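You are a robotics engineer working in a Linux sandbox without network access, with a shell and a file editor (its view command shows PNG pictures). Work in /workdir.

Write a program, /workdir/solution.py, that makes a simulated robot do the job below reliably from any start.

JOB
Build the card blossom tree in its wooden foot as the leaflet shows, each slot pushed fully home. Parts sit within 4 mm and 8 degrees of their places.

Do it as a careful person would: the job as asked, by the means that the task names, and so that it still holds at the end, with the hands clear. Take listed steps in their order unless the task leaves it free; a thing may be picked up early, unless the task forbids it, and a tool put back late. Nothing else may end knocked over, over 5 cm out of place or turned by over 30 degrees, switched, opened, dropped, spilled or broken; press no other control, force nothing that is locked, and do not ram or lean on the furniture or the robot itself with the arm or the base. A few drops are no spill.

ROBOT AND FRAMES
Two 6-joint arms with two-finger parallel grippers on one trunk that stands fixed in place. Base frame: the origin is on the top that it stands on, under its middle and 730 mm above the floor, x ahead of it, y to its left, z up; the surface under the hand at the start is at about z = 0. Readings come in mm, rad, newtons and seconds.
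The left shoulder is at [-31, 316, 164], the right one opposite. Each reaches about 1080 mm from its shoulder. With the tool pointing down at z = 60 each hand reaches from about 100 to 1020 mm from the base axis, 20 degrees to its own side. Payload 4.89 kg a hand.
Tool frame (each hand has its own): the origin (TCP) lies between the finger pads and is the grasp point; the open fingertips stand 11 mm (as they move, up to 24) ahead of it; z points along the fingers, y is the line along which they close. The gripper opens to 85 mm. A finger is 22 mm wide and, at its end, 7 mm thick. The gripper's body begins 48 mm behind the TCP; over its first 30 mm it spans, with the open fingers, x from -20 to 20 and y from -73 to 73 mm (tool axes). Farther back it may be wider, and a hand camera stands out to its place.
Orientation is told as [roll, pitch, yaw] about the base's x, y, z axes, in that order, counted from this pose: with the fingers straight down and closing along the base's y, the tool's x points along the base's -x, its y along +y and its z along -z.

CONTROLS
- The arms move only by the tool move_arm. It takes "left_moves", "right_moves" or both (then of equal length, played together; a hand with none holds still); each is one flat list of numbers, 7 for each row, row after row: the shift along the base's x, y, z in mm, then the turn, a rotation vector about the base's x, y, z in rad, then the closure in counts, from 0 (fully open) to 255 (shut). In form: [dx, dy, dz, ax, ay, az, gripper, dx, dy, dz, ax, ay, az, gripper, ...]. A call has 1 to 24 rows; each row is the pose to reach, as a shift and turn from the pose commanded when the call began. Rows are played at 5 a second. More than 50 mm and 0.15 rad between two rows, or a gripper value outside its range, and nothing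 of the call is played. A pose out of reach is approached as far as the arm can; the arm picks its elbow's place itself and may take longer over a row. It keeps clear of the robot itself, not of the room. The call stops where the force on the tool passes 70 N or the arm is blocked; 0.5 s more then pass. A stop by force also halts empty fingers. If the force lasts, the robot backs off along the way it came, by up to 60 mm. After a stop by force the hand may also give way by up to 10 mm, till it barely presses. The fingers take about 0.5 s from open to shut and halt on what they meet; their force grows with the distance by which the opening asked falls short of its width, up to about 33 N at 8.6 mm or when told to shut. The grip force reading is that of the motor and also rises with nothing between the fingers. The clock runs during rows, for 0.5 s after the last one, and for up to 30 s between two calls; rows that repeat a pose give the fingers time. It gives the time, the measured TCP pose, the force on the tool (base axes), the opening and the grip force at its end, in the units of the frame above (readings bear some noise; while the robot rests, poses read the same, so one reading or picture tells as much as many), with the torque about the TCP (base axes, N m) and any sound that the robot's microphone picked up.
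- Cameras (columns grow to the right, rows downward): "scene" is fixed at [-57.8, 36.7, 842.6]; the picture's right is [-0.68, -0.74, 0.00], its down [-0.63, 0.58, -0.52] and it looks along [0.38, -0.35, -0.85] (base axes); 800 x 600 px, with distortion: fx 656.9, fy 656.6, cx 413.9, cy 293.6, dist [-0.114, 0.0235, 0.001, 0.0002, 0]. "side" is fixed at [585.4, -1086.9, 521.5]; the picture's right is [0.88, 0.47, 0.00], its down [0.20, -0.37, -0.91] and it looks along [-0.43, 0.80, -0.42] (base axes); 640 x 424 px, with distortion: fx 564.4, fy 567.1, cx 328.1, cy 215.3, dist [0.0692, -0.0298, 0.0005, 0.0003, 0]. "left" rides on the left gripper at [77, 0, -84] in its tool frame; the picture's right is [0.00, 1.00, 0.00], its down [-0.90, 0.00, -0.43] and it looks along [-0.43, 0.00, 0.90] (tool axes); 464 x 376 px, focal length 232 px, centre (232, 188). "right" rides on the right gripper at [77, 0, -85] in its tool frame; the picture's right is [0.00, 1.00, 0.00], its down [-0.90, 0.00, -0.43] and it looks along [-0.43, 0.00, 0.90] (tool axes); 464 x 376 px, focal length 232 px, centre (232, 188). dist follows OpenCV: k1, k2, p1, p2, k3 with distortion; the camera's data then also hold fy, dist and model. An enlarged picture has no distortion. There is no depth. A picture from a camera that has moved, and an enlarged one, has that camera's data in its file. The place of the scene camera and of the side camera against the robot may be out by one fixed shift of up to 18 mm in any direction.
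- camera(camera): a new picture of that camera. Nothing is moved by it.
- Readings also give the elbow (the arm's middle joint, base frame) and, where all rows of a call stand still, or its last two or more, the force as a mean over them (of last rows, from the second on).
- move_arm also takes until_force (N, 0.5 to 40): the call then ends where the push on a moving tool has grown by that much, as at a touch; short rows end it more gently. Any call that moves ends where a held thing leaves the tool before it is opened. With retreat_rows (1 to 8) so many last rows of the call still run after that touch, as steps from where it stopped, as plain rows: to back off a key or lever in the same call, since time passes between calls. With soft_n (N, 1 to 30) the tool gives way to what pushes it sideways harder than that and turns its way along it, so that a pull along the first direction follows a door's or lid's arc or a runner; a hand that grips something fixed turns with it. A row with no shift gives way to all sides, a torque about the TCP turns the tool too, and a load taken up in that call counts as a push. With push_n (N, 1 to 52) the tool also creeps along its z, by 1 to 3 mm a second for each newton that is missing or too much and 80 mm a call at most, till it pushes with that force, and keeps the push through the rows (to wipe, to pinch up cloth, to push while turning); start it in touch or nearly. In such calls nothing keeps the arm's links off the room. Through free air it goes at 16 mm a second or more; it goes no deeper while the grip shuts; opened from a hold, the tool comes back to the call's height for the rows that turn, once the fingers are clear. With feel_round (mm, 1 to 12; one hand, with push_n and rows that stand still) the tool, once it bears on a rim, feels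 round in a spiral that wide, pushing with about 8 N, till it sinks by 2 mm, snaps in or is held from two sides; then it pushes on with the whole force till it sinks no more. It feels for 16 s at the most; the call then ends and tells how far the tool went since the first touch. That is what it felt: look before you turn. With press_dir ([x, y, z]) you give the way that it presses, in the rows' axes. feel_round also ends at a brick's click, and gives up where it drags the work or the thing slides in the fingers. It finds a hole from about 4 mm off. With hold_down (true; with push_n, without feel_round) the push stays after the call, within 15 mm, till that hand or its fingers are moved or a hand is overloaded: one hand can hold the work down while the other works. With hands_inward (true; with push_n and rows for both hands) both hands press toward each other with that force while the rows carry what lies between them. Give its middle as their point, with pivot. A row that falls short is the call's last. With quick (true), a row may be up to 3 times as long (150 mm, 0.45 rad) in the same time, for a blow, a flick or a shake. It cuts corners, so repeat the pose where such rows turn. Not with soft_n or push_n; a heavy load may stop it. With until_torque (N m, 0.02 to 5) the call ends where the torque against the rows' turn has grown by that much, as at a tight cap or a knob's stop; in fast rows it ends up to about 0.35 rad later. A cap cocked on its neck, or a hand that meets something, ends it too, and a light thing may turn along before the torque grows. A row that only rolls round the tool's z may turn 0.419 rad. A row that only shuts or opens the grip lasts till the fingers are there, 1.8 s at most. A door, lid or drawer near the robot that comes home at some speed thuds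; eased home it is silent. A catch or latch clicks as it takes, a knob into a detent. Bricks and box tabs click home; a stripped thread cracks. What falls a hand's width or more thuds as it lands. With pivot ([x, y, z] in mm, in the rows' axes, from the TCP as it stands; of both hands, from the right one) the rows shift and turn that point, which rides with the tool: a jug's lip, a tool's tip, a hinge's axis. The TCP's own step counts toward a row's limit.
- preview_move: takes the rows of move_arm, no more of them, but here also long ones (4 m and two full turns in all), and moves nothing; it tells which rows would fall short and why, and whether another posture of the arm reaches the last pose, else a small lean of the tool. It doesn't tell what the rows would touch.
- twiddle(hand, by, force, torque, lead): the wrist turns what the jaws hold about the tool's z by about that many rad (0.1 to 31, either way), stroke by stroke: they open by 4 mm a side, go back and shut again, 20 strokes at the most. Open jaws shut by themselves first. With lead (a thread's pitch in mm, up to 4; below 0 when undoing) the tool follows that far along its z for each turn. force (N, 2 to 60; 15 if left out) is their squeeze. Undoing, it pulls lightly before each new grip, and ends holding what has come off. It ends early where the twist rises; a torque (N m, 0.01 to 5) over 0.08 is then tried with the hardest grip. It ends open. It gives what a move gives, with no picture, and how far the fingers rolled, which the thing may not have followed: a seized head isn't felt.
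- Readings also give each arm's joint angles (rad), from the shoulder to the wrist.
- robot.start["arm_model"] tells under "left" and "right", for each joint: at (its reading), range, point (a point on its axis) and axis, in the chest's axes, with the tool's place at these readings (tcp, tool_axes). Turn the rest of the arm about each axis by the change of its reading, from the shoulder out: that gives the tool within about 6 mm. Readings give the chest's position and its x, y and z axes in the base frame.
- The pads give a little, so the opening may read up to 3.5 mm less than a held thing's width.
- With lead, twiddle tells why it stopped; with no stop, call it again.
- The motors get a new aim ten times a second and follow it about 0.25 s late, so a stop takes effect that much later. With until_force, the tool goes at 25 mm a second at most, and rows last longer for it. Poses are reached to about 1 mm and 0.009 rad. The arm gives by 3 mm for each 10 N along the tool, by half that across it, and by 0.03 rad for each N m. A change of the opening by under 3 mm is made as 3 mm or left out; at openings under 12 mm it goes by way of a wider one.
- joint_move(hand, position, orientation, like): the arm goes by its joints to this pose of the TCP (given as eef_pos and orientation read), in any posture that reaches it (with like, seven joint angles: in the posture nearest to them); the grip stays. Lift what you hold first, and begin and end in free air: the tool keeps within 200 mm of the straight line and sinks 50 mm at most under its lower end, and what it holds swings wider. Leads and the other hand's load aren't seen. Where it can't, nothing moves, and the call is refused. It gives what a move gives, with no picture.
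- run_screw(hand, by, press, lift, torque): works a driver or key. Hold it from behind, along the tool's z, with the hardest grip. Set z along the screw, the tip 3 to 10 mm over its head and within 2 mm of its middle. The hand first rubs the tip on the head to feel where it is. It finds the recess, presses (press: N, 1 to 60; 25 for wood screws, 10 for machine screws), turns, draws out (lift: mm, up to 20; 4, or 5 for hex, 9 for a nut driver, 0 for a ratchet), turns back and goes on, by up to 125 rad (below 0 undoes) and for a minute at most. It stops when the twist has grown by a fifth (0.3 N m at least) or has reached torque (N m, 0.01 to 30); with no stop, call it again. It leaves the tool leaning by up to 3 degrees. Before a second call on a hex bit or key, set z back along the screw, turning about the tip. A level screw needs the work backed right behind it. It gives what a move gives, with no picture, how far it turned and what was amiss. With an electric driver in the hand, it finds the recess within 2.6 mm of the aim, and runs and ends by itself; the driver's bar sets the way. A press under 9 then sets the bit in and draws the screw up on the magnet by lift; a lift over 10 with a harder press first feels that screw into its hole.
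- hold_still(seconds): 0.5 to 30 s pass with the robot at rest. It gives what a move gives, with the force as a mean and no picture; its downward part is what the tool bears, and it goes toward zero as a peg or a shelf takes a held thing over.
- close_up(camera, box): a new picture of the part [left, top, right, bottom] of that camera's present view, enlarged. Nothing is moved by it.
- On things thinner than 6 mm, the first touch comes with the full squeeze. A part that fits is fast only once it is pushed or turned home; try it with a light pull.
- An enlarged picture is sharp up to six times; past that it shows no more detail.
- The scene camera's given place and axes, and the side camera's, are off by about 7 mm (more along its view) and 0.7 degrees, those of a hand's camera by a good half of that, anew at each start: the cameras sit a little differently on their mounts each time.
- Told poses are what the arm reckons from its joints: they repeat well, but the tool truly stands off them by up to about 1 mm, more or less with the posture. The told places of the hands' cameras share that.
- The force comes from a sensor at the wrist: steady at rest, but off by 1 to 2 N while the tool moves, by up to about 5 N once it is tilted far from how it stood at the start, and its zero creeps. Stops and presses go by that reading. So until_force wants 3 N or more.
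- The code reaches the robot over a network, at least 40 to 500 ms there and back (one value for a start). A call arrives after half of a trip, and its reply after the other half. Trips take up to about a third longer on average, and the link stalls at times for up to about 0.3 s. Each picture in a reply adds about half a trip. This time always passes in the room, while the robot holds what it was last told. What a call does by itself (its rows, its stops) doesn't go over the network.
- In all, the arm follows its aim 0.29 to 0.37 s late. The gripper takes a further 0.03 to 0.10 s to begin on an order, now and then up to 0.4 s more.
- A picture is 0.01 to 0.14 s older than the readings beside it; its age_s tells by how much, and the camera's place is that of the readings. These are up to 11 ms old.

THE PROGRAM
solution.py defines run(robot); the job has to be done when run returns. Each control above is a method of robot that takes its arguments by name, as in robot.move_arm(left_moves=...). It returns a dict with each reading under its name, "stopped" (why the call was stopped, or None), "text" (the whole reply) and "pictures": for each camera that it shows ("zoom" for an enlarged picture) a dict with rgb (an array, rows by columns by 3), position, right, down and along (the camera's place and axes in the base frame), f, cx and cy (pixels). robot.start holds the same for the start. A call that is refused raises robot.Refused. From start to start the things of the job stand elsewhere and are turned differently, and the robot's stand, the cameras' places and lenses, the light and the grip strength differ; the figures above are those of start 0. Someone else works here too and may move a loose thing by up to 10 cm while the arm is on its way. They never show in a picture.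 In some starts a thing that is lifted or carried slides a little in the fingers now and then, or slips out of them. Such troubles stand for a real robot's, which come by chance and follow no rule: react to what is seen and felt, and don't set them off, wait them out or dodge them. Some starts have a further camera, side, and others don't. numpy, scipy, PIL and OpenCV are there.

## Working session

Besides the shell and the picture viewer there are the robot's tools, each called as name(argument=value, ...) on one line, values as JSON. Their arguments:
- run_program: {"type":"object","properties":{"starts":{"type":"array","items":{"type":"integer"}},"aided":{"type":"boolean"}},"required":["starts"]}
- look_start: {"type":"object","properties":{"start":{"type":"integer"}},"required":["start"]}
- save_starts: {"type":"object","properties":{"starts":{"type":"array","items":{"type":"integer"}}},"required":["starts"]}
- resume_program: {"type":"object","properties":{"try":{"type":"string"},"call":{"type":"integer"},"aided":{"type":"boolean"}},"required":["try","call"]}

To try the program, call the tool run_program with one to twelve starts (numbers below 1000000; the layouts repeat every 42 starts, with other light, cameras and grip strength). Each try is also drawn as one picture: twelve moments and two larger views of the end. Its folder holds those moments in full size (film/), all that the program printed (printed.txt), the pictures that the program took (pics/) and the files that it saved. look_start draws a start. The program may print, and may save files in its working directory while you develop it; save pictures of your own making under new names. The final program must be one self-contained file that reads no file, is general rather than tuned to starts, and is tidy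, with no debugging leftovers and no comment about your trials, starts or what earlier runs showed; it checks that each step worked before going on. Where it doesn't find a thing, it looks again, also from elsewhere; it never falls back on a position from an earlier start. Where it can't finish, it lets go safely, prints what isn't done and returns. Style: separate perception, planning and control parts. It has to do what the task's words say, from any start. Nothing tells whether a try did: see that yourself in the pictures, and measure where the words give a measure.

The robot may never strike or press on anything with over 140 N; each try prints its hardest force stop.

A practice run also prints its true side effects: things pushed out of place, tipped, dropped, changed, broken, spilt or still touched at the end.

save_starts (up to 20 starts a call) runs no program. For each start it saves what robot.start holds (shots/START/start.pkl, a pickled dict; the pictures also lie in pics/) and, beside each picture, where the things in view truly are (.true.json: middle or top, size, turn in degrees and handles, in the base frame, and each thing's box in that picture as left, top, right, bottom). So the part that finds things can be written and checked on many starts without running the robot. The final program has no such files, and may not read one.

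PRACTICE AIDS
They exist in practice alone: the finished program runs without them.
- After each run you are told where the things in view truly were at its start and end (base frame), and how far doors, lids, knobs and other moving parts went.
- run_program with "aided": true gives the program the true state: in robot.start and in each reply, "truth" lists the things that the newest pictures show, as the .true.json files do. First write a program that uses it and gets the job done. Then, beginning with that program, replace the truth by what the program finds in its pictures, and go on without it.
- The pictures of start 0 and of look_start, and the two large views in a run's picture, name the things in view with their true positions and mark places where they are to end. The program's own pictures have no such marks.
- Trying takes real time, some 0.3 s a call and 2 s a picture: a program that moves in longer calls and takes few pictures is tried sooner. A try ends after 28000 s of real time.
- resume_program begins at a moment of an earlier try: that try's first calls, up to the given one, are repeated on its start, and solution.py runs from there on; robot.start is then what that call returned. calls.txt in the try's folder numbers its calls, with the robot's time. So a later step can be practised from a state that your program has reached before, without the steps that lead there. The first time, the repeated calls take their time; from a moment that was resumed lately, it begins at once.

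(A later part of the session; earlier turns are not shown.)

View /tmp/a.png

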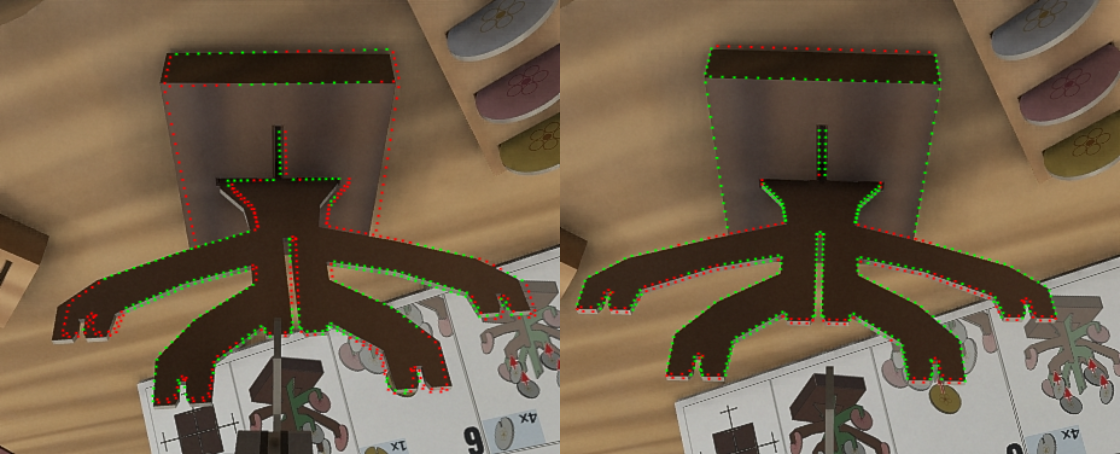

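```bash
cd /workdir; wc -l dev/src/*.py; cat dev/src/10_geometry.py dev/src/20_kit.py dev/src/30_robot.py
```

```text
   102 dev/src/10_geometry.py
   186 dev/src/20_kit.py
   144 dev/src/30_robot.py
   194 dev/src/40_scene.py
   265 dev/src/50_edges.py
   175 dev/src/55_sight.py
   210 dev/src/60_paths.py
   441 dev/src/65_job_plan.py
   153 dev/src/70_control.py
   392 dev/src/80_job.py
  2262 total
"""Builds the card blossom tree with two arms.

The parts are found with the hand cameras, every motion is checked against a model of
the robot and the table, and every step is verified before the next one begins.
Lengths are in mm and angles in rad; poses are 4 x 4 matrices in the base frame.
"""
import collections
import contextlib
import functools
import itertools
import re
from dataclasses import astuple, dataclass, replace

import cv2
import numpy as np
from scipy.sparse.csgraph import dijkstra
from scipy.spatial.transform import Rotation

HANDS = ("left", "right")
OTHER = {"left": "right", "right": "left"}
UP = np.array([0.0, 0.0, 1.0])


class Trouble(Exception):
    """A step did not work out as planned."""


# ======================================================================================
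# Geometry
# ======================================================================================

def pose(position=(0, 0, 0), turn=(0, 0, 0)):
    """Pose from a position and a rotation vector."""
    result = np.eye(4)
    result[:3, :3] = Rotation.from_rotvec(turn).as_matrix()
    result[:3, 3] = position
    return result


def level_pose(x, y, yaw, z=0.0):
    return pose((x, y, z), (0, 0, yaw))


def inverse(frame):
    result = np.eye(4)
    result[:3, :3] = frame[:3, :3].T
    result[:3, 3] = -frame[:3, :3].T @ frame[:3, 3]
    return result


def apply(frame, points):
    return np.asarray(points, float) @ frame[:3, :3].T + frame[:3, 3]


def shifted(frame, shifts):
    """A pose moved along the base's axes; several shifts give several poses."""
    result = np.tile(frame, np.shape(shifts)[:-1] + (1, 1))
    result[..., :3, 3] += shifts
    return result


def yaw_of(frame):
    return np.arctan2(frame[1, 0], frame[0, 0])


def turn_between(a, b):
    """Rotation vector about the base's axes that takes pose a to pose b."""
    return Rotation.from_matrix(b[:3, :3] @ a[:3, :3].T).as_rotvec()


def gap(a, b):
    """Distance and angle between two poses."""
    return np.linalg.norm(a[:3, 3] - b[:3, 3]), np.linalg.norm(turn_between(a, b))


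def blend(a, b, share):
    result = pose(a[:3, 3] + share * (b[:3, 3] - a[:3, 3]), share * turn_between(a, b))
    result[:3, :3] = result[:3, :3] @ a[:3, :3]
    return result


def wrap(angle, period=2 * np.pi):
    return (angle + period / 2) % period - period / 2


def unit(vectors):
    return vectors / np.maximum(np.linalg.norm(vectors, axis=-1, keepdims=True), 1e-9)


def sample_outline(corners, step, trim=0.0):
    """Points along a counter-clockwise polygon, and their outward normals."""
    points, normals = [], []
    for a, b in zip(corners, np.roll(corners, -1, axis=0)):
        length = np.linalg.norm(b - a)
        if length < 2 * trim + 0.5:
            continue
        along = (b - a) / length
        count = max(1, round((length - 2 * trim) / step))
        for offset in trim + (np.arange(count) + 0.5) / count * (length - 2 * trim):
            points.append(a + offset * along)
            normals.append((along[1], -along[0]))
    return np.array(points), np.array(normals)


# ======================================================================================
# The kit
# ======================================================================================

CARDS = ("short", "tall")
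RACKS = {"rack5": 5, "rack4": 4}
CARD_THICKNESS = 3.0
SLOT_WIDTH = 3.5
DISC_RADIUS = 25.0
DISC_SLOT_DEPTH = 13.0
TIP_SLOT_DEPTH = 12.0
FOOT_SLOT_FLOOR = 12.0
STAND_SLOT_FLOOR = 10.0
CROSSING_HEIGHT = 65.3
STAND_OFFSETS = (-35.3, 35.3)
RACK_PITCH = 38.0
RACK_DISC_HEIGHT = 35.0


@dataclass(frozen=True)
class Edges:
    """Points on the edges of a shape: their direction, and the normals of the two faces that meet there.

    A crease shows whenever one of its faces does; other edges show only against the background.
    """
    points: np.ndarray
    tangents: np.ndarray
    faces: np.ndarray
    creases: np.ndarray

    @classmethod
    def joined(cls, parts):
        return cls(*(np.concatenate(column) for column in zip(*(astuple(part) for part in parts))))

    @classmethod
    def line(cls, a, b, faces, step, crease=True):
        a, b = np.array(a, float), np.array(b, float)
        count = max(1, round(np.linalg.norm(b - a) / step))
        return cls(a + np.outer((np.arange(count) + 0.5) / count, b - a), np.tile(unit(b - a), (count, 1)),
                   np.tile(np.array(faces, float), (count, 1, 1)), np.full(count, crease))


class Prism:
    """A counter-clockwise outline in the x-z plane of its frame, extruded along y."""

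    BORDER = 80

    def __init__(self, outline, thickness=CARD_THICKNESS, step=4.0, marks=()):
        self.outline = np.array(outline, float)
        low, high = self.outline.min(0), self.outline.max(0)
        self.centre = np.insert(low + high, 1, 0) / 2
        self.half = np.insert(high - low, 1, thickness) / 2
        self.radius = np.hypot(np.linalg.norm(self.outline - self.centre[::2], axis=1).max(), thickness / 2)
        self.footprint = np.array([(1, -1, 0), (1, 1, 0), (-1, 1, 0), (-1, -1, 0)]) * self.half
        self.origin = np.floor(low) - self.BORDER
        size = np.ceil(high - low).astype(int) + 2 * self.BORDER
        inside = np.zeros(size[::-1], np.uint8)
        cv2.fillPoly(inside, [np.round((self.outline - self.origin) * 16).astype(np.int32)], 1, shift=4)
        self.field = (cv2.distanceTransform(1 - inside, cv2.DIST_L2, 5)
                      - np.maximum(cv2.distanceTransform(inside, cv2.DIST_L2, 5) - 1, 0))
        self.edges = Edges.joined([*self.edge_lines(step), *marks])

    def edge_lines(self, step):
        corners, side = np.insert(self.outline, 1, 0, axis=1), np.array([0, self.half[1], 0])
        following = np.roll(corners, -1, axis=0)
        rims = np.cross(unit(side), unit(following - corners))
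        for a, b, rim, last_rim in zip(corners, following, rims, np.roll(rims, 1, axis=0)):
            yield Edges.line(a - side, a + side, (last_rim, rim), step, crease=self.half[1] > CARD_THICKNESS)
            for face in (side, -side):
                yield Edges.line(a + face, b + face, (unit(face), rim), step)

    def outline_distance(self, flat_points):
        """Signed distance from the outline, below zero inside."""
        cells = np.round(flat_points - self.origin).astype(int)
        inner = np.clip(cells, 0, np.array(self.field.shape[::-1]) - 1)
        return self.field[inner[..., 1], inner[..., 0]] + np.abs(cells - inner).max(-1)

    def distance(self, points):
        flat = self.outline_distance(points[..., ::2])
        across = np.abs(points[..., 1]) - self.half[1]
        return np.hypot(np.maximum(flat, 0), np.maximum(across, 0)) + np.minimum(np.maximum(flat, across), 0)

    def hides(self, eye, points, margin):
        """Which points the shape, grown by a margin, hides from an eye."""
        rays = eye - points
        rays = np.where(np.abs(rays) < 1e-6, 1e-6, rays)
        walls = (self.centre + np.outer((-1, 1), self.half + margin)[:, None] - points) / rays
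        enter, leave = np.maximum(walls.min(0).max(1), 0), np.minimum(walls.max(0).min(1), 1)
        hidden = enter < leave
        shares = np.linspace(enter[hidden], leave[hidden], 16)[..., None]
        hidden[hidden] = self.outline_distance((points[hidden] + shares * rays[hidden])[..., ::2]).min(0) < margin
        return hidden

    def face(self):
        """Points of the middle plane that lie well within the outline."""
        flat = np.stack(np.meshgrid(*map(np.arange, self.outline.min(0), self.outline.max(0), (6, 6))), axis=-1)
        return np.insert(flat[self.outline_distance(flat) < -4], 1, 0, axis=1)

    def spheres(self):
        """Small spheres (x, y, z, radius) along the outline, for a card or disc that is carried."""
        flat, _ = sample_outline(self.outline, 14.0, trim=2.0)
        return np.c_[flat[:, 0], np.zeros(len(flat)), flat[:, 1], np.full(len(flat), 2.0)]


def block(length, width, height, slots):
    """A wooden block that stands on the origin, with slots in its top, each given by its two ends."""
    marks = []
    for a, b in np.array(slots, float):
        a, b = np.r_[a, height], np.r_[b, height]
        across = SLOT_WIDTH / 2 * np.cross(UP, unit(b - a))
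        marks += [Edges.line(a + side, b + side, (UP, UP), 4.0) for side in (across, -across)]
    outline = [(-length / 2, 0), (length / 2, 0), (length / 2, height), (-length / 2, height)]
    return Prism(outline, width, 6.0, marks)


def rack_offsets(rack):
    return (np.arange(RACKS[rack]) - (RACKS[rack] - 1) / 2) * RACK_PITCH


def mirrored(half):
    return half + [(-x, z) for x, z in reversed(half)]


def tip_notch(x, top):
    """A chamfered slot in a top edge, passed from right to left."""
    floor = top - TIP_SLOT_DEPTH
    return [(x + 3.5, top), (x + 1.7, top - 4), (x + 1.7, floor),
            (x - 1.7, floor), (x - 1.7, top - 4), (x - 3.5, top)]


def disc_outline():
    mouth = np.arcsin(3.5 / DISC_RADIUS)
    rim = [(DISC_RADIUS * np.sin(a), -DISC_RADIUS * np.cos(a)) for a in np.linspace(mouth, np.pi - 0.06, 24)]
    return mirrored([(1.7, DISC_SLOT_DEPTH - DISC_RADIUS), (1.7, 4 - DISC_RADIUS)] + rim)


BRANCHES = ([(33.5, 0), (35, 3), (35, 22), (22, 40), (19, 58), (58, 71.5), (100, 88.5), (118, 105), (118, 125)]
            + tip_notch(105, 125)
            + [(92, 125), (89, 111), (55, 94), (20, 84.5), (20, 97.5), (50, 118.5), (68, 141), (68, 165)]
            + tip_notch(55, 165) + [(42, 165), (40, 143.5), (16, 124.5)])
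SHAPES = {
    "short": Prism(mirrored(BRANCHES + [(15, 130), (3.5, 130), (1.7, 126), (1.7, CROSSING_HEIGHT)])),
    "tall": Prism(mirrored([(1.7, CROSSING_HEIGHT), (1.7, 4), (3.5, 0)] + BRANCHES + [(13, 150), (13, 205)]
                           + tip_notch(0, 205)[:3])),
    "disc": Prism(disc_outline()),
    "foot": block(120, 120, 32, [(4 * end, 35 * end) for end in np.array([(1, 0), (0, 1), (-1, 0), (0, -1)])]),
    "stand": block(90, 106, 30, [((-35, y), (35, y)) for y in STAND_OFFSETS]),
    "rack5": block(65, 188, 24, [((-22, y), (22, y)) for y in rack_offsets("rack5")]),
    "rack4": block(65, 150, 24, [((-22, y), (22, y)) for y in rack_offsets("rack4")]),
    "leaflet": Prism([(-97, 0), (97, 0), (56, 265)], thickness=420, step=15.0),
}


@dataclass(frozen=True)
class Tip:
    """A slotted branch tip: its card, its place on that card and the colour that it takes."""
    card: str
    x: float
    top: float
    colour: str

    def seat(self):
        """Pose of the seated disc in the card's frame."""
        height = self.top - TIP_SLOT_DEPTH + DISC_RADIUS - DISC_SLOT_DEPTH
        return level_pose(self.x, 0, np.pi / 2, height)


TIPS = ([Tip(card, x, 125, "pink") for card in CARDS for x in (105, -105)]
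        + [Tip(card, x, 165, "white") for card in CARDS for x in (55, -55)]
        + [Tip("tall", 0, 205, "yellow")])


def rack_seat(rack, index):
    """Pose of a disc in the frame of its rack."""
    return pose((0, rack_offsets(rack)[index], RACK_DISC_HEIGHT))


def stand_seat(index):
    return pose((0, STAND_OFFSETS[index], STAND_SLOT_FLOOR))


def foot_seat(quarter):
    """Pose of a card in the foot's frame, for each of the four ways to put it in."""
    return level_pose(0, 0, quarter * np.pi / 2, FOOT_SLOT_FLOOR)


# ======================================================================================
# Model of the robot
# ======================================================================================

ARM_BASE = np.array([60.0, -420.0, 0.0])
SHOULDER_HEIGHT, UPPER_ARM, FOREARM = 164.0, 425.0, 392.0
WRIST_SIDEWAYS, WRIST_FORWARD, TOOL_LENGTH = 134.0, 100.0, 242.0
JOINT_LOW = np.array([-2.9, -1.55, 0.22, -1.05, 0.35, -2.88])
JOINT_HIGH = np.array([2.9, 1.85, 2.78, 4.65, 2.79, 2.88])
LEAST_WRIST_REACH = 75.0
FINGERTIP = 24.0
TOOL_DOWN = np.diag([-1.0, 1.0, -1.0, 1.0])
CAMERA_MOUNT = np.array([[0, -0.902, -0.4317, 77], [1, 0, 0, 0], [0, -0.4317, 0.902, -84.5], [0, 0, 0, 1]])
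CAMERA_FOCAL, CAMERA_SIZE = 232.0, np.array([464, 376])
REST = np.array([2.1, -0.3, 0.9, 0.6, np.pi / 2, 0.0])
MIRROR = {"right": np.array([1.0, 1.0, 1.0]), "left": np.array([1.0, -1.0, 1.0])}


def arm_points(joints):
    """Joint centres and axes of the right arm; the left arm is its mirror image."""
    q = np.atleast_2d(joints).T[:, :, None]
    zero = np.zeros_like(q[0])
    ahead = np.concatenate([np.cos(q[0]), np.sin(q[0]), zero], axis=1)
    side = np.concatenate([-np.sin(q[0]), np.cos(q[0]), zero], axis=1)

    def leaning(angle):
        return np.sin(angle) * ahead + np.cos(angle) * UP

    pitch = q[1] + q[2] - q[3]
    shoulder = ARM_BASE + SHOULDER_HEIGHT * UP + 0 * ahead
    elbow = shoulder + UPPER_ARM * leaning(q[1])
    wrist = elbow + FOREARM * leaning(q[1] + q[2])
    forward = leaning(pitch + np.pi / 2)
    tool_z = np.cos(q[4]) * side - np.sin(q[4]) * leaning(pitch)
    tool_x = -np.cos(q[5]) * forward - np.sin(q[5]) * np.cross(tool_z, forward)
    return shoulder, elbow, wrist, side, forward, tool_x, tool_z


def forward_kinematics(hand, joints):
    """Tool poses (n, 4, 4) for joint angles (n, 6)."""
    _, _, wrist, side, forward, tool_x, tool_z = arm_points(joints)
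    tool = np.tile(np.eye(4), (len(wrist), 1, 1))
    tool[:, :3, 0] = tool_x * MIRROR[hand]
    tool[:, :3, 2] = tool_z * MIRROR[hand]
    tool[:, :3, 1] = np.cross(tool[:, :3, 2], tool[:, :3, 0])
    tool[:, :3, 3] = (wrist + WRIST_SIDEWAYS * side + WRIST_FORWARD * forward + TOOL_LENGTH * tool_z) * MIRROR[hand]
    return tool


def inverse_kinematics(hand, tools):
    """Joint angles (n, 6) in the posture that the arms start in, and which poses are in reach."""
    tools = np.reshape(tools, (-1, 4, 4))
    tool_x, tool_z, tcp = (tools[:, :3, column] * MIRROR[hand] for column in (0, 2, 3))
    centre = tcp - TOOL_LENGTH * tool_z - ARM_BASE - SHOULDER_HEIGHT * UP
    distance = np.maximum(np.hypot(centre[:, 0], centre[:, 1]), WRIST_SIDEWAYS)
    heading = wrap(np.arctan2(centre[:, 1], centre[:, 0]) - np.arcsin(WRIST_SIDEWAYS / distance))
    ahead = np.c_[np.cos(heading), np.sin(heading), 0 * heading]
    side = np.cross(UP, ahead)
    forward = unit(np.cross(tool_z, side))
    pitch = np.arctan2(-forward[:, 2], (forward * ahead).sum(1))
    wrist = centre - WRIST_FORWARD * forward
    reach, height = (wrist * ahead).sum(1), wrist[:, 2]
    bend = np.arccos(np.clip((reach ** 2 + height ** 2 - UPPER_ARM ** 2 - FOREARM ** 2)
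                             / (2 * UPPER_ARM * FOREARM), -1, 1))
    lean = np.arctan2(reach, height) - np.arctan2(FOREARM * np.sin(bend), UPPER_ARM + FOREARM * np.cos(bend))
    joints = np.c_[heading, lean, bend, wrap(lean + bend - pitch - 1.8) + 1.8,
                   np.arccos(np.clip((tool_z * side).sum(1), -1, 1)),
                   np.arctan2(-(tool_x * np.cross(tool_z, forward)).sum(1), -(tool_x * forward).sum(1))]
    return joints, well_posed(joints)


def well_posed(joints):
    """Which joint angles lie within their ranges and clear of singular postures."""
    lean, bend, wrist = joints[:, 1], joints[:, 2], joints[:, 3]
    reach = (UPPER_ARM * np.sin(lean) + FOREARM * np.sin(lean + bend)
             + WRIST_FORWARD * np.cos(lean + bend - wrist))
    return ((joints >= JOINT_LOW) & (joints <= JOINT_HIGH)).all(1) & (reach >= LEAST_WRIST_REACH)


def sphere_chain(start, end, radius, count):
    """Spheres (..., count, 4) that cover a capsule."""
    start, end = np.asarray(start, float), np.asarray(end, float)
    centres = start[..., None, :] + np.linspace(0, 1, count)[:, None] * (end - start)[..., None, :]
    return np.concatenate([centres, np.full(centres.shape[:-1] + (1,), float(radius))], axis=-1)


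def link_spheres(hand, joints):
    """Spheres (n, m, 4) around an arm's visible shell, from the shoulder to the flange."""
    shoulder, elbow, wrist, side, forward, _, tool_z = arm_points(joints)
    knee = wrist + WRIST_SIDEWAYS * side
    neck = knee + WRIST_FORWARD * forward
    spheres = np.concatenate([
        sphere_chain(shoulder + 20 * side, shoulder + 158 * side, 62, 4),
        sphere_chain(shoulder + 138 * side, elbow + 138 * side, 54, 12),
        sphere_chain(elbow + 27 * side, elbow + 147 * side, 60, 4),
        sphere_chain(elbow + 7 * side, wrist + 7 * side, 44, 12),
        sphere_chain(wrist - 6 * side, knee, 43, 5),
        sphere_chain(knee - 20 * forward, neck, 43, 4),
        sphere_chain(neck - 20 * tool_z, neck + 85 * tool_z, 43, 4)], axis=1)
    spheres[..., :3] *= MIRROR[hand]
    return spheres


UPPER_LINKS, MAIN_LINKS, LOWER_LINKS, NECK_LINKS = slice(0, 16), slice(0, 35), slice(16, None), slice(37, None)


def padded(links):
    """Link spheres grown to where they meet things, which is well outside the shell of the long links."""
    return links + np.outer(np.repeat((18, 0, 31, 0, 26, 2), (1, 3, 12, 4, 12, 13)), (0, 0, 0, 1))


def hand_spheres(opening):
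    """Spheres (x, y, z, radius) around the gripper and its camera, in the tool frame."""
    share, half = opening / 85, opening / 2
    back = -13 * share ** 2
    finger = [(x, half + 6, z + back, 6.5) for x in (-5, 5) for z in (18, 8, -2, -12)]
    finger += [(0, half + 11, 6 + back, 6), (0, half + 12, -24 + back, 13),
               (0, 18, -66, 19), (0, 30, -92, 22), (-40, 9, -94, 21), (-40, 9, -114, 21)]
    finger += list(sphere_chain((0, half + 25, -26 + back), (0, 54.5 + 8 * share, -70 - 12 * share), 13, 5))
    body = [(0, 0, -105, 38), (0, 0, -130, 40), (82, 0, -101, 23), (52, 0, -116, 14)]
    return np.array(finger + [(x, -y, z, r) for x, y, z, r in finger] + body, float)


def pedestal_spheres(hand):
    spheres = np.concatenate([sphere_chain(ARM_BASE, ARM_BASE + 20 * UP, 76, 2),
                              sphere_chain(ARM_BASE + 60 * UP, ARM_BASE + 90 * UP, 66, 2),
                              sphere_chain(ARM_BASE + 128 * UP, ARM_BASE + 168 * UP, 77, 3)])
    return spheres * np.r_[MIRROR[hand], 1]


MAST_SPHERES = np.concatenate([sphere_chain((0, 0, 10), (0, 0, 40), 58, 2),
                               sphere_chain((-75, 0, 105), (0, 0, 90), 42, 3),
                               sphere_chain((15, -15, 103), (67, -15, 103), 17, 4),
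                               sphere_chain((15, 15, 103), (67, 15, 103), 17, 4),
                               sphere_chain((-15, 0, 130), (-170, 0, 900), 30, 24),
                               sphere_chain((-170, 0, 880), (-160, 0, 940), 125, 2)])
# The robot keeps its arms out of the first of these spaces, and its grippers out of both.
TRUNK_SPHERES = np.concatenate([sphere_chain((-30, 0, 200), (-50, 0, 305), 57, 3),
                                sphere_chain((-55, 0, 330), (-69, 0, 398), 46, 3)])
RESERVED_SPHERES = np.concatenate(
    [sphere_chain(ARM_BASE * MIRROR[hand] + low * UP, ARM_BASE * MIRROR[hand] + high * UP, radius, 3)
     for hand in HANDS for low, high, radius in ((0, 85, 102), (150, 183, 81))] + [TRUNK_SPHERES, MAST_SPHERES])
```

```bash
cd /workdir; cat dev/src/70_control.py
```

```text
# ======================================================================================
# Control: arms and grippers
# ======================================================================================

FULL_OPENING = 85.0
LEAST_HELD_WIDTH = 1.0
SLOW_ZONE = 28.0
OVERTRAVEL = 4.0


class Slipped(Trouble):
    """The part is no longer between the fingers."""


class Blocked(Trouble):
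    """An arm cannot do its work in the posture that it is in."""


class Bumped(Blocked):
    """An arm met something where the way should have been free."""


class Arms:
    """Moves the arms and grippers, and keeps the latest readings."""

    def __init__(self, robot):
        self.robot = robot
        self.reading = robot.start
        self.closure = dict.fromkeys(HANDS, 0)
        self.holding = dict.fromkeys(HANDS, False)

    def tool(self, hand):
        turn = Rotation.from_euler("xyz", self.reading[f"{hand}_orientation"]).as_rotvec()
        return pose(self.reading[f"{hand}_eef_pos"], turn) @ TOOL_DOWN

    def joints(self, hand):
        return inverse_kinematics(hand, self.tool(hand))[0][0]

    def width(self, hand):
        return self.reading[f"{hand}_width"]

    def height(self, hand):
        return self.reading[f"{hand}_eef_pos"][2]

    def leaning(self):
        return "leant on" in self.reading["text"]

    def check_grips(self):
        for hand in HANDS:
            if self.holding[hand] and self.width(hand) < LEAST_HELD_WIDTH:
                self.holding[hand] = False
                raise Slipped(f"the part slipped out of the {hand} hand")

    def pause(self):
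        """Lets the arms come to rest."""
        self.reading = self.robot.hold_still(seconds=0.5)
        self.check_grips()

    def send(self, control, hand, rows, **options):
        moves = np.c_[rows, np.full(len(rows), self.closure[hand])].ravel().tolist()
        try:
            return control(**{f"{hand}_moves": moves}, **options)
        except self.robot.Refused as refusal:
            raise Trouble(f"a move was refused: {refusal}") from refusal

    def rows_through(self, hand, tools):
        origin = self.tool(hand)
        return [np.r_[tool[:3, 3] - origin[:3, 3], turn_between(origin, tool)] for tool in tools]

    def out_of_reach(self, hand, tools):
        """Those of these poses that the robot says its arm would fall short of."""
        text = self.send(self.robot.preview_move, hand, self.rows_through(hand, tools))["text"]
        listed = re.search(r"fall short: row (\d+(, \d+)*)", text)
        return [tools[int(row) - 1] for row in listed.group(1).split(",")] if listed else []

    def play(self, hand, rows, until_force=None):
        """Plays rows of a shift and a turn in one call. Tells whether it ended early at a touch."""
        aim = self.tool(hand)[:3, 3] + rows[-1][:3]
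        guard = {"until_force": until_force} if until_force else {}
        was_leaning = self.leaning()
        self.reading = self.send(self.robot.move_arm, hand, rows, **guard)
        self.check_grips()
        stopped = self.reading["stopped"]
        if stopped and guard and "as much as was asked" in stopped:
            return True
        if stopped:
            raise Bumped(f"the {hand} arm was stopped: {stopped}")
        if self.leaning() and not was_leaning:
            raise Bumped(f"the {hand} arm touched something")
        if np.linalg.norm(self.tool(hand)[:3, 3] - aim) > 20:
            raise Blocked(f"the {hand} arm fell short of its aim")
        return False

    def follow(self, hand, tools, until_force=None):
        """Moves the tool through these poses in one call."""
        return self.play(hand, self.rows_through(hand, tools), until_force)

    def slide(self, hand, target, stride, until_force=None):
        """Moves the tool to a pose in a straight line."""
        origin = self.tool(hand)
        distance, angle = gap(origin, target)
        count = int(max(distance, 200 * angle) / stride) + 1
        tools = [blend(origin, target, (row + 1) / count) for row in range(count)]
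        return any(self.follow(hand, tools[first:first + ROWS_PER_CALL], until_force)
                   for first in range(0, count, ROWS_PER_CALL))

    def shift(self, hand, way, stride, until_force=None):
        """Shifts the tool and leaves its aim alone in all other respects, so that an exact alignment is kept."""
        count = int(np.linalg.norm(way) / stride) + 1
        calls = np.array_split(np.tile(np.r_[way, 0, 0, 0] / count, (count, 1)), (count - 1) // ROWS_PER_CALL + 1)
        return any(self.play(hand, np.cumsum(steps, axis=0), until_force) for steps in calls)

    def go_to_height(self, hand, height, stride, until_force=None):
        return self.shift(hand, (height - self.height(hand)) * UP, stride, until_force)

    def push_down(self, hand, home, force):
        """Lowers the tool a little past a height, or until it is stopped twice at the same place."""
        if not self.go_to_height(hand, home + SLOW_ZONE, 3.0, force):
            self.go_to_height(hand, home - OVERTRAVEL, 1.45, force)
        stop = np.inf
        while home + 1.5 < self.height(hand) < stop - 1.5:
            stop = self.height(hand)
            self.shift(hand, 3 * UP, 3.0)
            self.go_to_height(hand, home - OVERTRAVEL, 1.45, force)

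    def align(self, hand, target, point):
        """Brings the tool to a pose close by, and a point of its frame as exactly over its place as the motors allow."""
        self.slide(hand, target, 5.0)
        for _ in range(4):
            self.pause()
            error = (apply(target, point) - apply(self.tool(hand), point)) * (1, 1, 0)
            if np.linalg.norm(error) < 0.6:
                break
            self.shift(hand, error, 5.0)
        distance, angle = gap(self.tool(hand), target)
        if distance > 4 or angle > 0.025:
            raise Blocked(f"the {hand} arm cannot line its hand up")

    def open(self, hand, opening):
        self.holding[hand] = False
        closure = round(255 * (1 - opening / FULL_OPENING))
        if closure != self.closure[hand]:
            self.closure[hand] = closure
            self.play(hand, np.zeros((2, 6)))

    def grip(self, hand):
        """Shuts the fingers. Tells whether they hold something as thick as a card."""
        self.open(hand, 0.0)
        self.pause()
        self.holding[hand] = LEAST_HELD_WIDTH < self.width(hand) < CARD_THICKNESS + 1.5
        return self.holding[hand]
```

```bash
cd /workdir; cat dev/src/80_job.py
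```

```text
# ======================================================================================
# Control: the job
# ======================================================================================

MOST_SETBACKS = 36
MOST_DETOURS = 6
MOST_MISSES = 6
MOST_PULLS = 8
DRAG_LIFT = 2.0
NUDGES = [(0, 0, 0), (0, 0, 0), (1.5, 0, 0), (-1.5, 0, 0), (0, 1.5, 0), (0, -1.5, 0)]
LIGHT_PUSH, FIRM_PUSH = 3.5, 10.0
ENGAGED, NEARLY_HOME = 7.0, 2.5


class Changed(Trouble):
    """Things are no longer as the plan has them."""


class Vanished(Trouble):
    """A thing is nowhere near its place."""


class Stuck(Exception):
    """The job cannot be finished."""


def push_for(thing):
    """How hard a part may be pushed into its slot; a firm push on a branch would rock the tree."""
    return LIGHT_PUSH if thing.kind == "disc" else FIRM_PUSH


def between_fingers(hold):
    """A part's pose in the tool frame, once the fingers have pressed it flat between them."""
    normal = np.sign(hold[1, 1]) * np.array([0.0, 1.0, 0.0])
    result = pose(turn=np.cross(hold[:3, 1], normal)) @ hold
    result[:3, 3] = hold[:3, 3] * (1, 0, 1)
    return result


class Job:
    """Carries out the plan step by step, and plans anew whenever a step turns out otherwise."""

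    def __init__(self, robot):
        self.arms = Arms(robot)
        self.sight = Sight(robot)
        self.table = Scene(unpacked_kit(), {hand: ArmState(self.arms.joints(hand)) for hand in HANDS}, known=False)
        self.planned = self.table
        self.origins = {}
        self.faults = []
        self.misses = collections.Counter()

    @property
    def scene(self):
        """The table as last seen, with the arms as they stand now."""
        scene = self.table
        for hand in HANDS:
            opening = max(self.arms.width(hand), CARD_THICKNESS)
            scene = scene.with_arm(hand, joints=self.arms.joints(hand), opening=opening)
        return scene

    # Getting about

    def travel(self, hand, joints):
        """Takes an arm along a free path, round postures that the robot rules out. Tells whether it got there."""
        for _ in range(MOST_DETOURS):
            route = find_route(self.scene, hand, joints)
            if route is None:
                break
            for leg in route_legs(self.scene, hand, route):
                ruled_out = self.arms.out_of_reach(hand, leg)
                if ruled_out:
                    self.table = self.table.barring(hand, *inverse_kinematics(hand, ruled_out[:2])[0])
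                    break
                self.arms.follow(hand, leg)
            else:
                return True
        return False

    def go_to(self, hand, tool):
        joints, reached = inverse_kinematics(hand, tool)
        if not (reached[0] and self.travel(hand, joints[0])):
            self.table = self.table.barring(hand, joints[0])
            raise Trouble(f"no free path for the {hand} arm")

    def rise(self, hand):
        self.arms.go_to_height(hand, lookout(self.scene, hand, self.arms.tool(hand))[2, 3], 10.0)

    def resting(self, hand):
        return joint_distance(self.arms.joints(hand), np.r_[REST[:5], self.arms.joints(hand)[5]]) < 60

    def rest(self, hand):
        roll = np.clip(self.arms.joints(hand)[5], -1.5, 1.5)
        if not (self.resting(hand) or self.travel(hand, np.r_[REST[:5], roll])):
            raise Trouble(f"no free path back for the {hand} arm")

    def visit(self, hand, tools):
        """Brings a hand to a stop at each of these poses to which there is a free path."""
        for tool in tools:
            if self.travel(hand, inverse_kinematics(hand, tool)[0][0]):
                self.arms.pause()
                yield tool

    # Looking

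    def survey(self):
        """Finds all things from high above, from further places if one does not show. Returns the pictures."""
        self.rest("right")
        wide, close, missing = [], [], ["rack5", "rack4", "stand", "foot", "leaflet"]
        for views in SURVEY_ROUNDS:
            for _ in self.visit("left", roomy_poses(self.scene, "left", [viewing_tool(*view) for view in views])):
                wide.append(self.sight.picture(self.scene, "left"))
                close.append(self.sight.picture(self.scene, "left", UPPER_MIDDLE))
            for root in list(missing):
                found = self.sight.find_anywhere(self.scene, root, wide) if wide else None
                if found:
                    self.table = found
                    missing.remove(root)
            if not missing:
                self.table = replace(self.table, known=True)
                return wide + close
        raise Vanished(f"not found: {', '.join(missing)}")

    def calibrate(self, hand, pictures):
        self.rest(OTHER[hand])
        things = self.table.things
        middle = 0.65 * things["foot"].pose[:3, 3] + 0.35 * things["rack5"].pose[:3, 3] + 30 * UP
        views = views_around(self.scene, hand, middle, ((240, 300, 380, 450), (380, 450, 300)), 0.3)
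        pictures = pictures + [self.sight.picture(self.scene, hand) for _ in self.visit(hand, views)]
        if len(pictures) < 2:
            raise Stuck(f"no room to calibrate the {hand} camera")
        self.table = self.sight.calibrate(self.scene, hand, pictures)

    def check_plan(self):
        for root in ROOTS:
            distance, angle = gap(self.table.things[root].pose, self.planned.things[root].pose)
            if distance > 5 or angle > 0.05:
                raise Changed(f"the {root} has moved")

    def look(self, hand, name):
        """Finds a thing, and all that stands with it, exactly."""
        root = self.table.root(name)
        self.arms.pause()
        fit = self.sight.look(self.scene, hand, root)
        if fit.score(self.table.group(root)) < SURE_SCORE:
            self.table = self.sight.glance(self.scene, hand)
            fit = self.sight.look(self.scene, hand, root)
        if fit.score(self.table.group(root)) < LEAST_SCORE:
            raise Vanished(f"the {root} is not where it was")
        self.table = replace(self.table, things=fit.things)
        return fit

    def measure_hold(self, hand, root):
        """Finds with the other hand's camera how a part sits in the fingers: where it is, or else held up to it."""
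        viewer, part = OTHER[hand], self.table.arms[hand].part
        elsewhere = self.visit(hand, itertools.islice(showing_poses(self.scene, hand, root), 3))
        for _ in itertools.chain([self.arms.tool(hand)], elsewhere):
            for _ in self.visit(viewer, views_of_load(self.scene, viewer, root)[:4]):
                found = self.sight.held_pose(self.scene, viewer, part, root)
                if found is not None:
                    self.table = self.table.with_arm(hand, hold=inverse(self.arms.tool(hand)) @ found)
                    return
            self.rest(viewer)

    def inspect(self):
        """Looks at the tree from its sides, and notes the parts that do not show in their seats."""
        self.rest("right")
        group = self.table.group("foot")
        views = views_around(self.scene, "left", self.table.things["foot"].pose[:3, 3] + 120 * UP, [(300, 400, 520)], 0.8)
        pictures = [self.sight.picture_of(self.scene, "left", group) for _ in self.visit("left", views[:4])]
        if not pictures:
            raise Stuck("no room to inspect the tree")
        self.faults = self.sight.badly_seated(self.scene, pictures)

    # Steps

    def approach(self, hand, name, aim, rise, point):
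        """Lines a hand up over a pose near a thing; aim gives that pose from the table as last seen."""
        self.rest(OTHER[hand])
        hover = shifted(aim(), rise * UP)
        close_by = gap(self.arms.tool(hand), hover)[0] < 40
        self.go_to(hand, hover if close_by else lookout(self.scene, hand, hover))
        self.arms.pause()
        self.table = self.sight.glance(self.scene, hand)
        self.check_plan()
        if self.arms.go_to_height(hand, aim()[2, 3] + rise, 12.0, 8.0):
            raise Bumped(f"the {hand} hand met something")
        self.look(hand, name)
        self.check_plan()
        self.arms.align(hand, shifted(aim(), rise * UP), point)

    def take_hold(self, step):
        """Shuts the fingers on a seated part."""
        def aim():
            return self.table.things[step.part].pose @ step.grasp.tool

        self.arms.open(step.hand, WORK_OPENING)
        self.approach(step.hand, step.part, aim, step.rise, (0, 0, FINGERTIP))
        met_something = self.arms.go_to_height(step.hand, aim()[2, 3], 4.0, 5.0)
        if met_something or not self.arms.grip(step.hand):
            self.let_go(step.hand, aim()[2, 3] + step.rise)
            self.misses[step.part] += 1
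            if self.misses[step.part] >= MOST_MISSES:
                self.table = self.table.without(step.part)
            raise Trouble(f"the fingers missed {step.part}")

    def let_go(self, hand, height):
        self.arms.open(hand, WORK_OPENING)
        self.arms.go_to_height(hand, height, 9.0)

    def pick(self, step):
        self.take_hold(step)
        self.origins[step.part] = self.table.things[step.part]
        hold = inverse(self.arms.tool(step.hand)) @ self.table.things[step.part].pose
        self.table = self.table.taken(step.hand, step.part, between_fingers(hold))
        self.arms.shift(step.hand, step.rise * UP, 7.0)
        self.rise(step.hand)

    def place(self, step):
        hand, hold, thing = step.hand, self.table.arms[step.hand].hold, self.table.things[step.part]

        def aim():
            nudge = pose(NUDGES[self.misses[step.part] % len(NUDGES)])
            return mating_pose(self.table, step) @ nudge @ inverse(hold)

        self.approach(hand, step.on, aim, step.rise, apply(hold, (0, 0, thing.shape.outline[:, 1].min())))
        home, highest = aim()[2, 3], lookout(self.scene, hand, self.arms.tool(hand))[2, 3]
        self.arms.push_down(hand, home, push_for(thing))
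        short_by = self.arms.height(hand) - home
        if short_by > ENGAGED:
            self.arms.go_to_height(hand, min(home + step.rise + min(short_by, 30), highest), 7.0)
            self.misses[step.part] += 1
            self.look(hand, step.on)
            self.measure_hold(hand, self.table.root(step.on))
            raise Changed(f"{step.part} did not go into its slot")
        self.table = self.table.seated(step.part, step.on, step.seat)
        self.let_go(hand, home + step.rise)
        if self.look(hand, step.part).support[step.part] < LEAST_SCORE or short_by > NEARLY_HOME:
            self.inspect()
            if self.faults:
                raise Changed(f"{self.faults[0]} does not sit well")

    def press(self, step):
        self.misses[step.part] += 1
        self.take_hold(step)
        height = self.arms.height(step.hand)
        self.arms.shift(step.hand, -ENGAGED * UP, 1.45, push_for(self.table.things[step.part]))
        self.let_go(step.hand, height + step.rise)
        self.inspect()

    def drag(self, step):
        hand, root = step.hand, self.table.root(step.part)
        self.take_hold(step)
        hover = self.arms.height(hand) + step.rise
        self.arms.shift(hand, DRAG_LIFT * UP, 2.0)
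        hold = inverse(self.arms.tool(hand)) @ self.table.things[root].pose
        for _ in range(MOST_PULLS):
            change = step.goal @ inverse(self.table.things[root].pose)
            self.arms.slide(hand, change @ self.arms.tool(hand), 3.0, FIRM_PUSH)
            moved = self.arms.tool(hand) @ hold
            self.table = self.table.moved(root, level_pose(*moved[:2, 3], yaw_of(moved)))
            distance, angle = gap(self.table.things[root].pose, step.goal)
            if distance < 1.5 and angle < 0.02:
                break
        self.let_go(hand, hover)
        self.look(hand, root)

    def perform(self, step):
        {Pick: self.pick, Place: self.place, Drag: self.drag, Press: self.press}[type(step)](step)
        self.planned = after(self.planned, [step])
        self.check_plan()

    # The whole

    def get_ready(self):
        """Finds the things and calibrates the cameras, as far as that is still to be done."""
        pictures = [] if self.table.known else self.survey()
        for hand in HANDS:
            if hand not in self.sight.calibrated:
                self.calibrate(hand, pictures if hand == "left" else [])

    def next_steps(self):
        """The steps to take now; none once the tree is finished and inspected."""
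        self.planned = self.scene
        tight = replace(self.planned, least_room=TIGHT_ROOM)
        for name in self.faults:
            steps = plan_press(tight, name) if name in tight.things and self.misses[name] < MOST_MISSES - 1 else []
            if steps:
                return steps
        hopeless = [part for part in held_parts(tight) if self.misses[part] >= MOST_MISSES]
        for scene in () if hopeless else (self.planned, tight):
            steps = plan_job(scene)
            if steps is not None:
                return steps
        for part in hopeless or held_parts(tight):
            self.misses[part] = 0
            steps = plan_put_back(tight, tight.things[part].on, self.origins[part])
            if steps:
                return steps
        if any(arm.barred for arm in tight.arms.values()):
            self.table = self.table.with_arm("left", barred=()).with_arm("right", barred=())
            return self.next_steps()
        raise Stuck("there is no way to go on")

    def back_off(self, hand, trouble):
        """Lifts a hand clear. Later plans avoid a posture in which it was stopped or could not see."""
        if isinstance(trouble, (Blocked, Vanished)):
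            self.table = self.table.barring(hand, self.arms.joints(hand))
        with contextlib.suppress(Blocked):
            self.rise(hand)
        if self.arms.holding[hand] and isinstance(trouble, Bumped):
            self.misses[self.table.arms[hand].part] += 1
            self.measure_hold(hand, "foot")

    def recover(self, trouble):
        """Brings the hands clear and the picture of the table up to date."""
        for hand in HANDS:
            part = self.table.arms[hand].part
            if part is None:
                self.arms.open(hand, WORK_OPENING)
            elif not self.arms.holding[hand]:
                self.table = self.table.seated(part, self.origins[part].on, self.origins[part].seat)
            if not isinstance(trouble, Changed) and not self.resting(hand):
                self.back_off(hand, trouble)
        if isinstance(trouble, (Vanished, Bumped)) and self.table.known:
            with contextlib.suppress(Vanished):
                self.survey()

    def build(self):
        """Works until the tree is finished and has been inspected."""
        for hand in HANDS:
            self.arms.shift(hand, 150 * UP, 30.0)
            self.arms.open(hand, WORK_OPENING)
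        trouble, inspected = None, False
        for _ in range(MOST_SETBACKS):
            try:
                if trouble:
                    self.recover(trouble)
                trouble = None
                self.get_ready()
                steps = self.next_steps()
                if inspected and not steps:
                    return
                for step in steps:
                    self.perform(step)
                inspected = not steps
                if inspected:
                    self.inspect()
            except Trouble as setback:
                print(f"Setback: {setback}.")
                trouble = setback
        raise Stuck("there were too many setbacks")

    def set_down(self, hand):
        """Gets rid of the part in a hand: back where it came from, or else on a free spot of the table."""
        part = self.table.arms[hand].part
        self.planned = self.scene
        with contextlib.suppress(Trouble):
            for step in plan_put_back(self.planned, hand, self.origins[part]):
                self.perform(step)
        for tool in self.visit(hand, free_spots(self.scene, hand) if self.arms.holding[hand] else []):
            self.arms.shift(hand, -60 * UP, 3.0, FIRM_PUSH)
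            self.table = self.table.with_arm(hand, part=None, hold=None).without(part)
            self.let_go(hand, tool[2, 3] + 60)
            break

    def wind_up(self):
        """Leaves the hands empty and clear of the table."""
        for hand in HANDS:
            with contextlib.suppress(Trouble, Stuck):
                if self.arms.holding[hand] and self.table.arms[hand].part:
                    self.set_down(hand)
                self.arms.open(hand, WORK_OPENING)
                self.rest(hand)

    def shortcomings(self):
        things = self.table.things
        return ([f"the {card} card is not in the foot" for card in CARDS if card not in things or things[card].on != "foot"]
                + [f"a tip of the {tip.card} card lacks its {tip.colour} disc" for tip in open_tips(self.table)]
                + [f"{name} does not show in its seat" for name in self.faults])


def run(robot):
    job = Job(robot)
    try:
        job.build()
    except (Stuck, Trouble) as reason:
        print(f"Stopping: {reason}.")
    job.wind_up()
    shortcomings = job.shortcomings()
    print("Not done: " + "; ".join(shortcomings) + "." if shortcomings else "The tree is built.")
```

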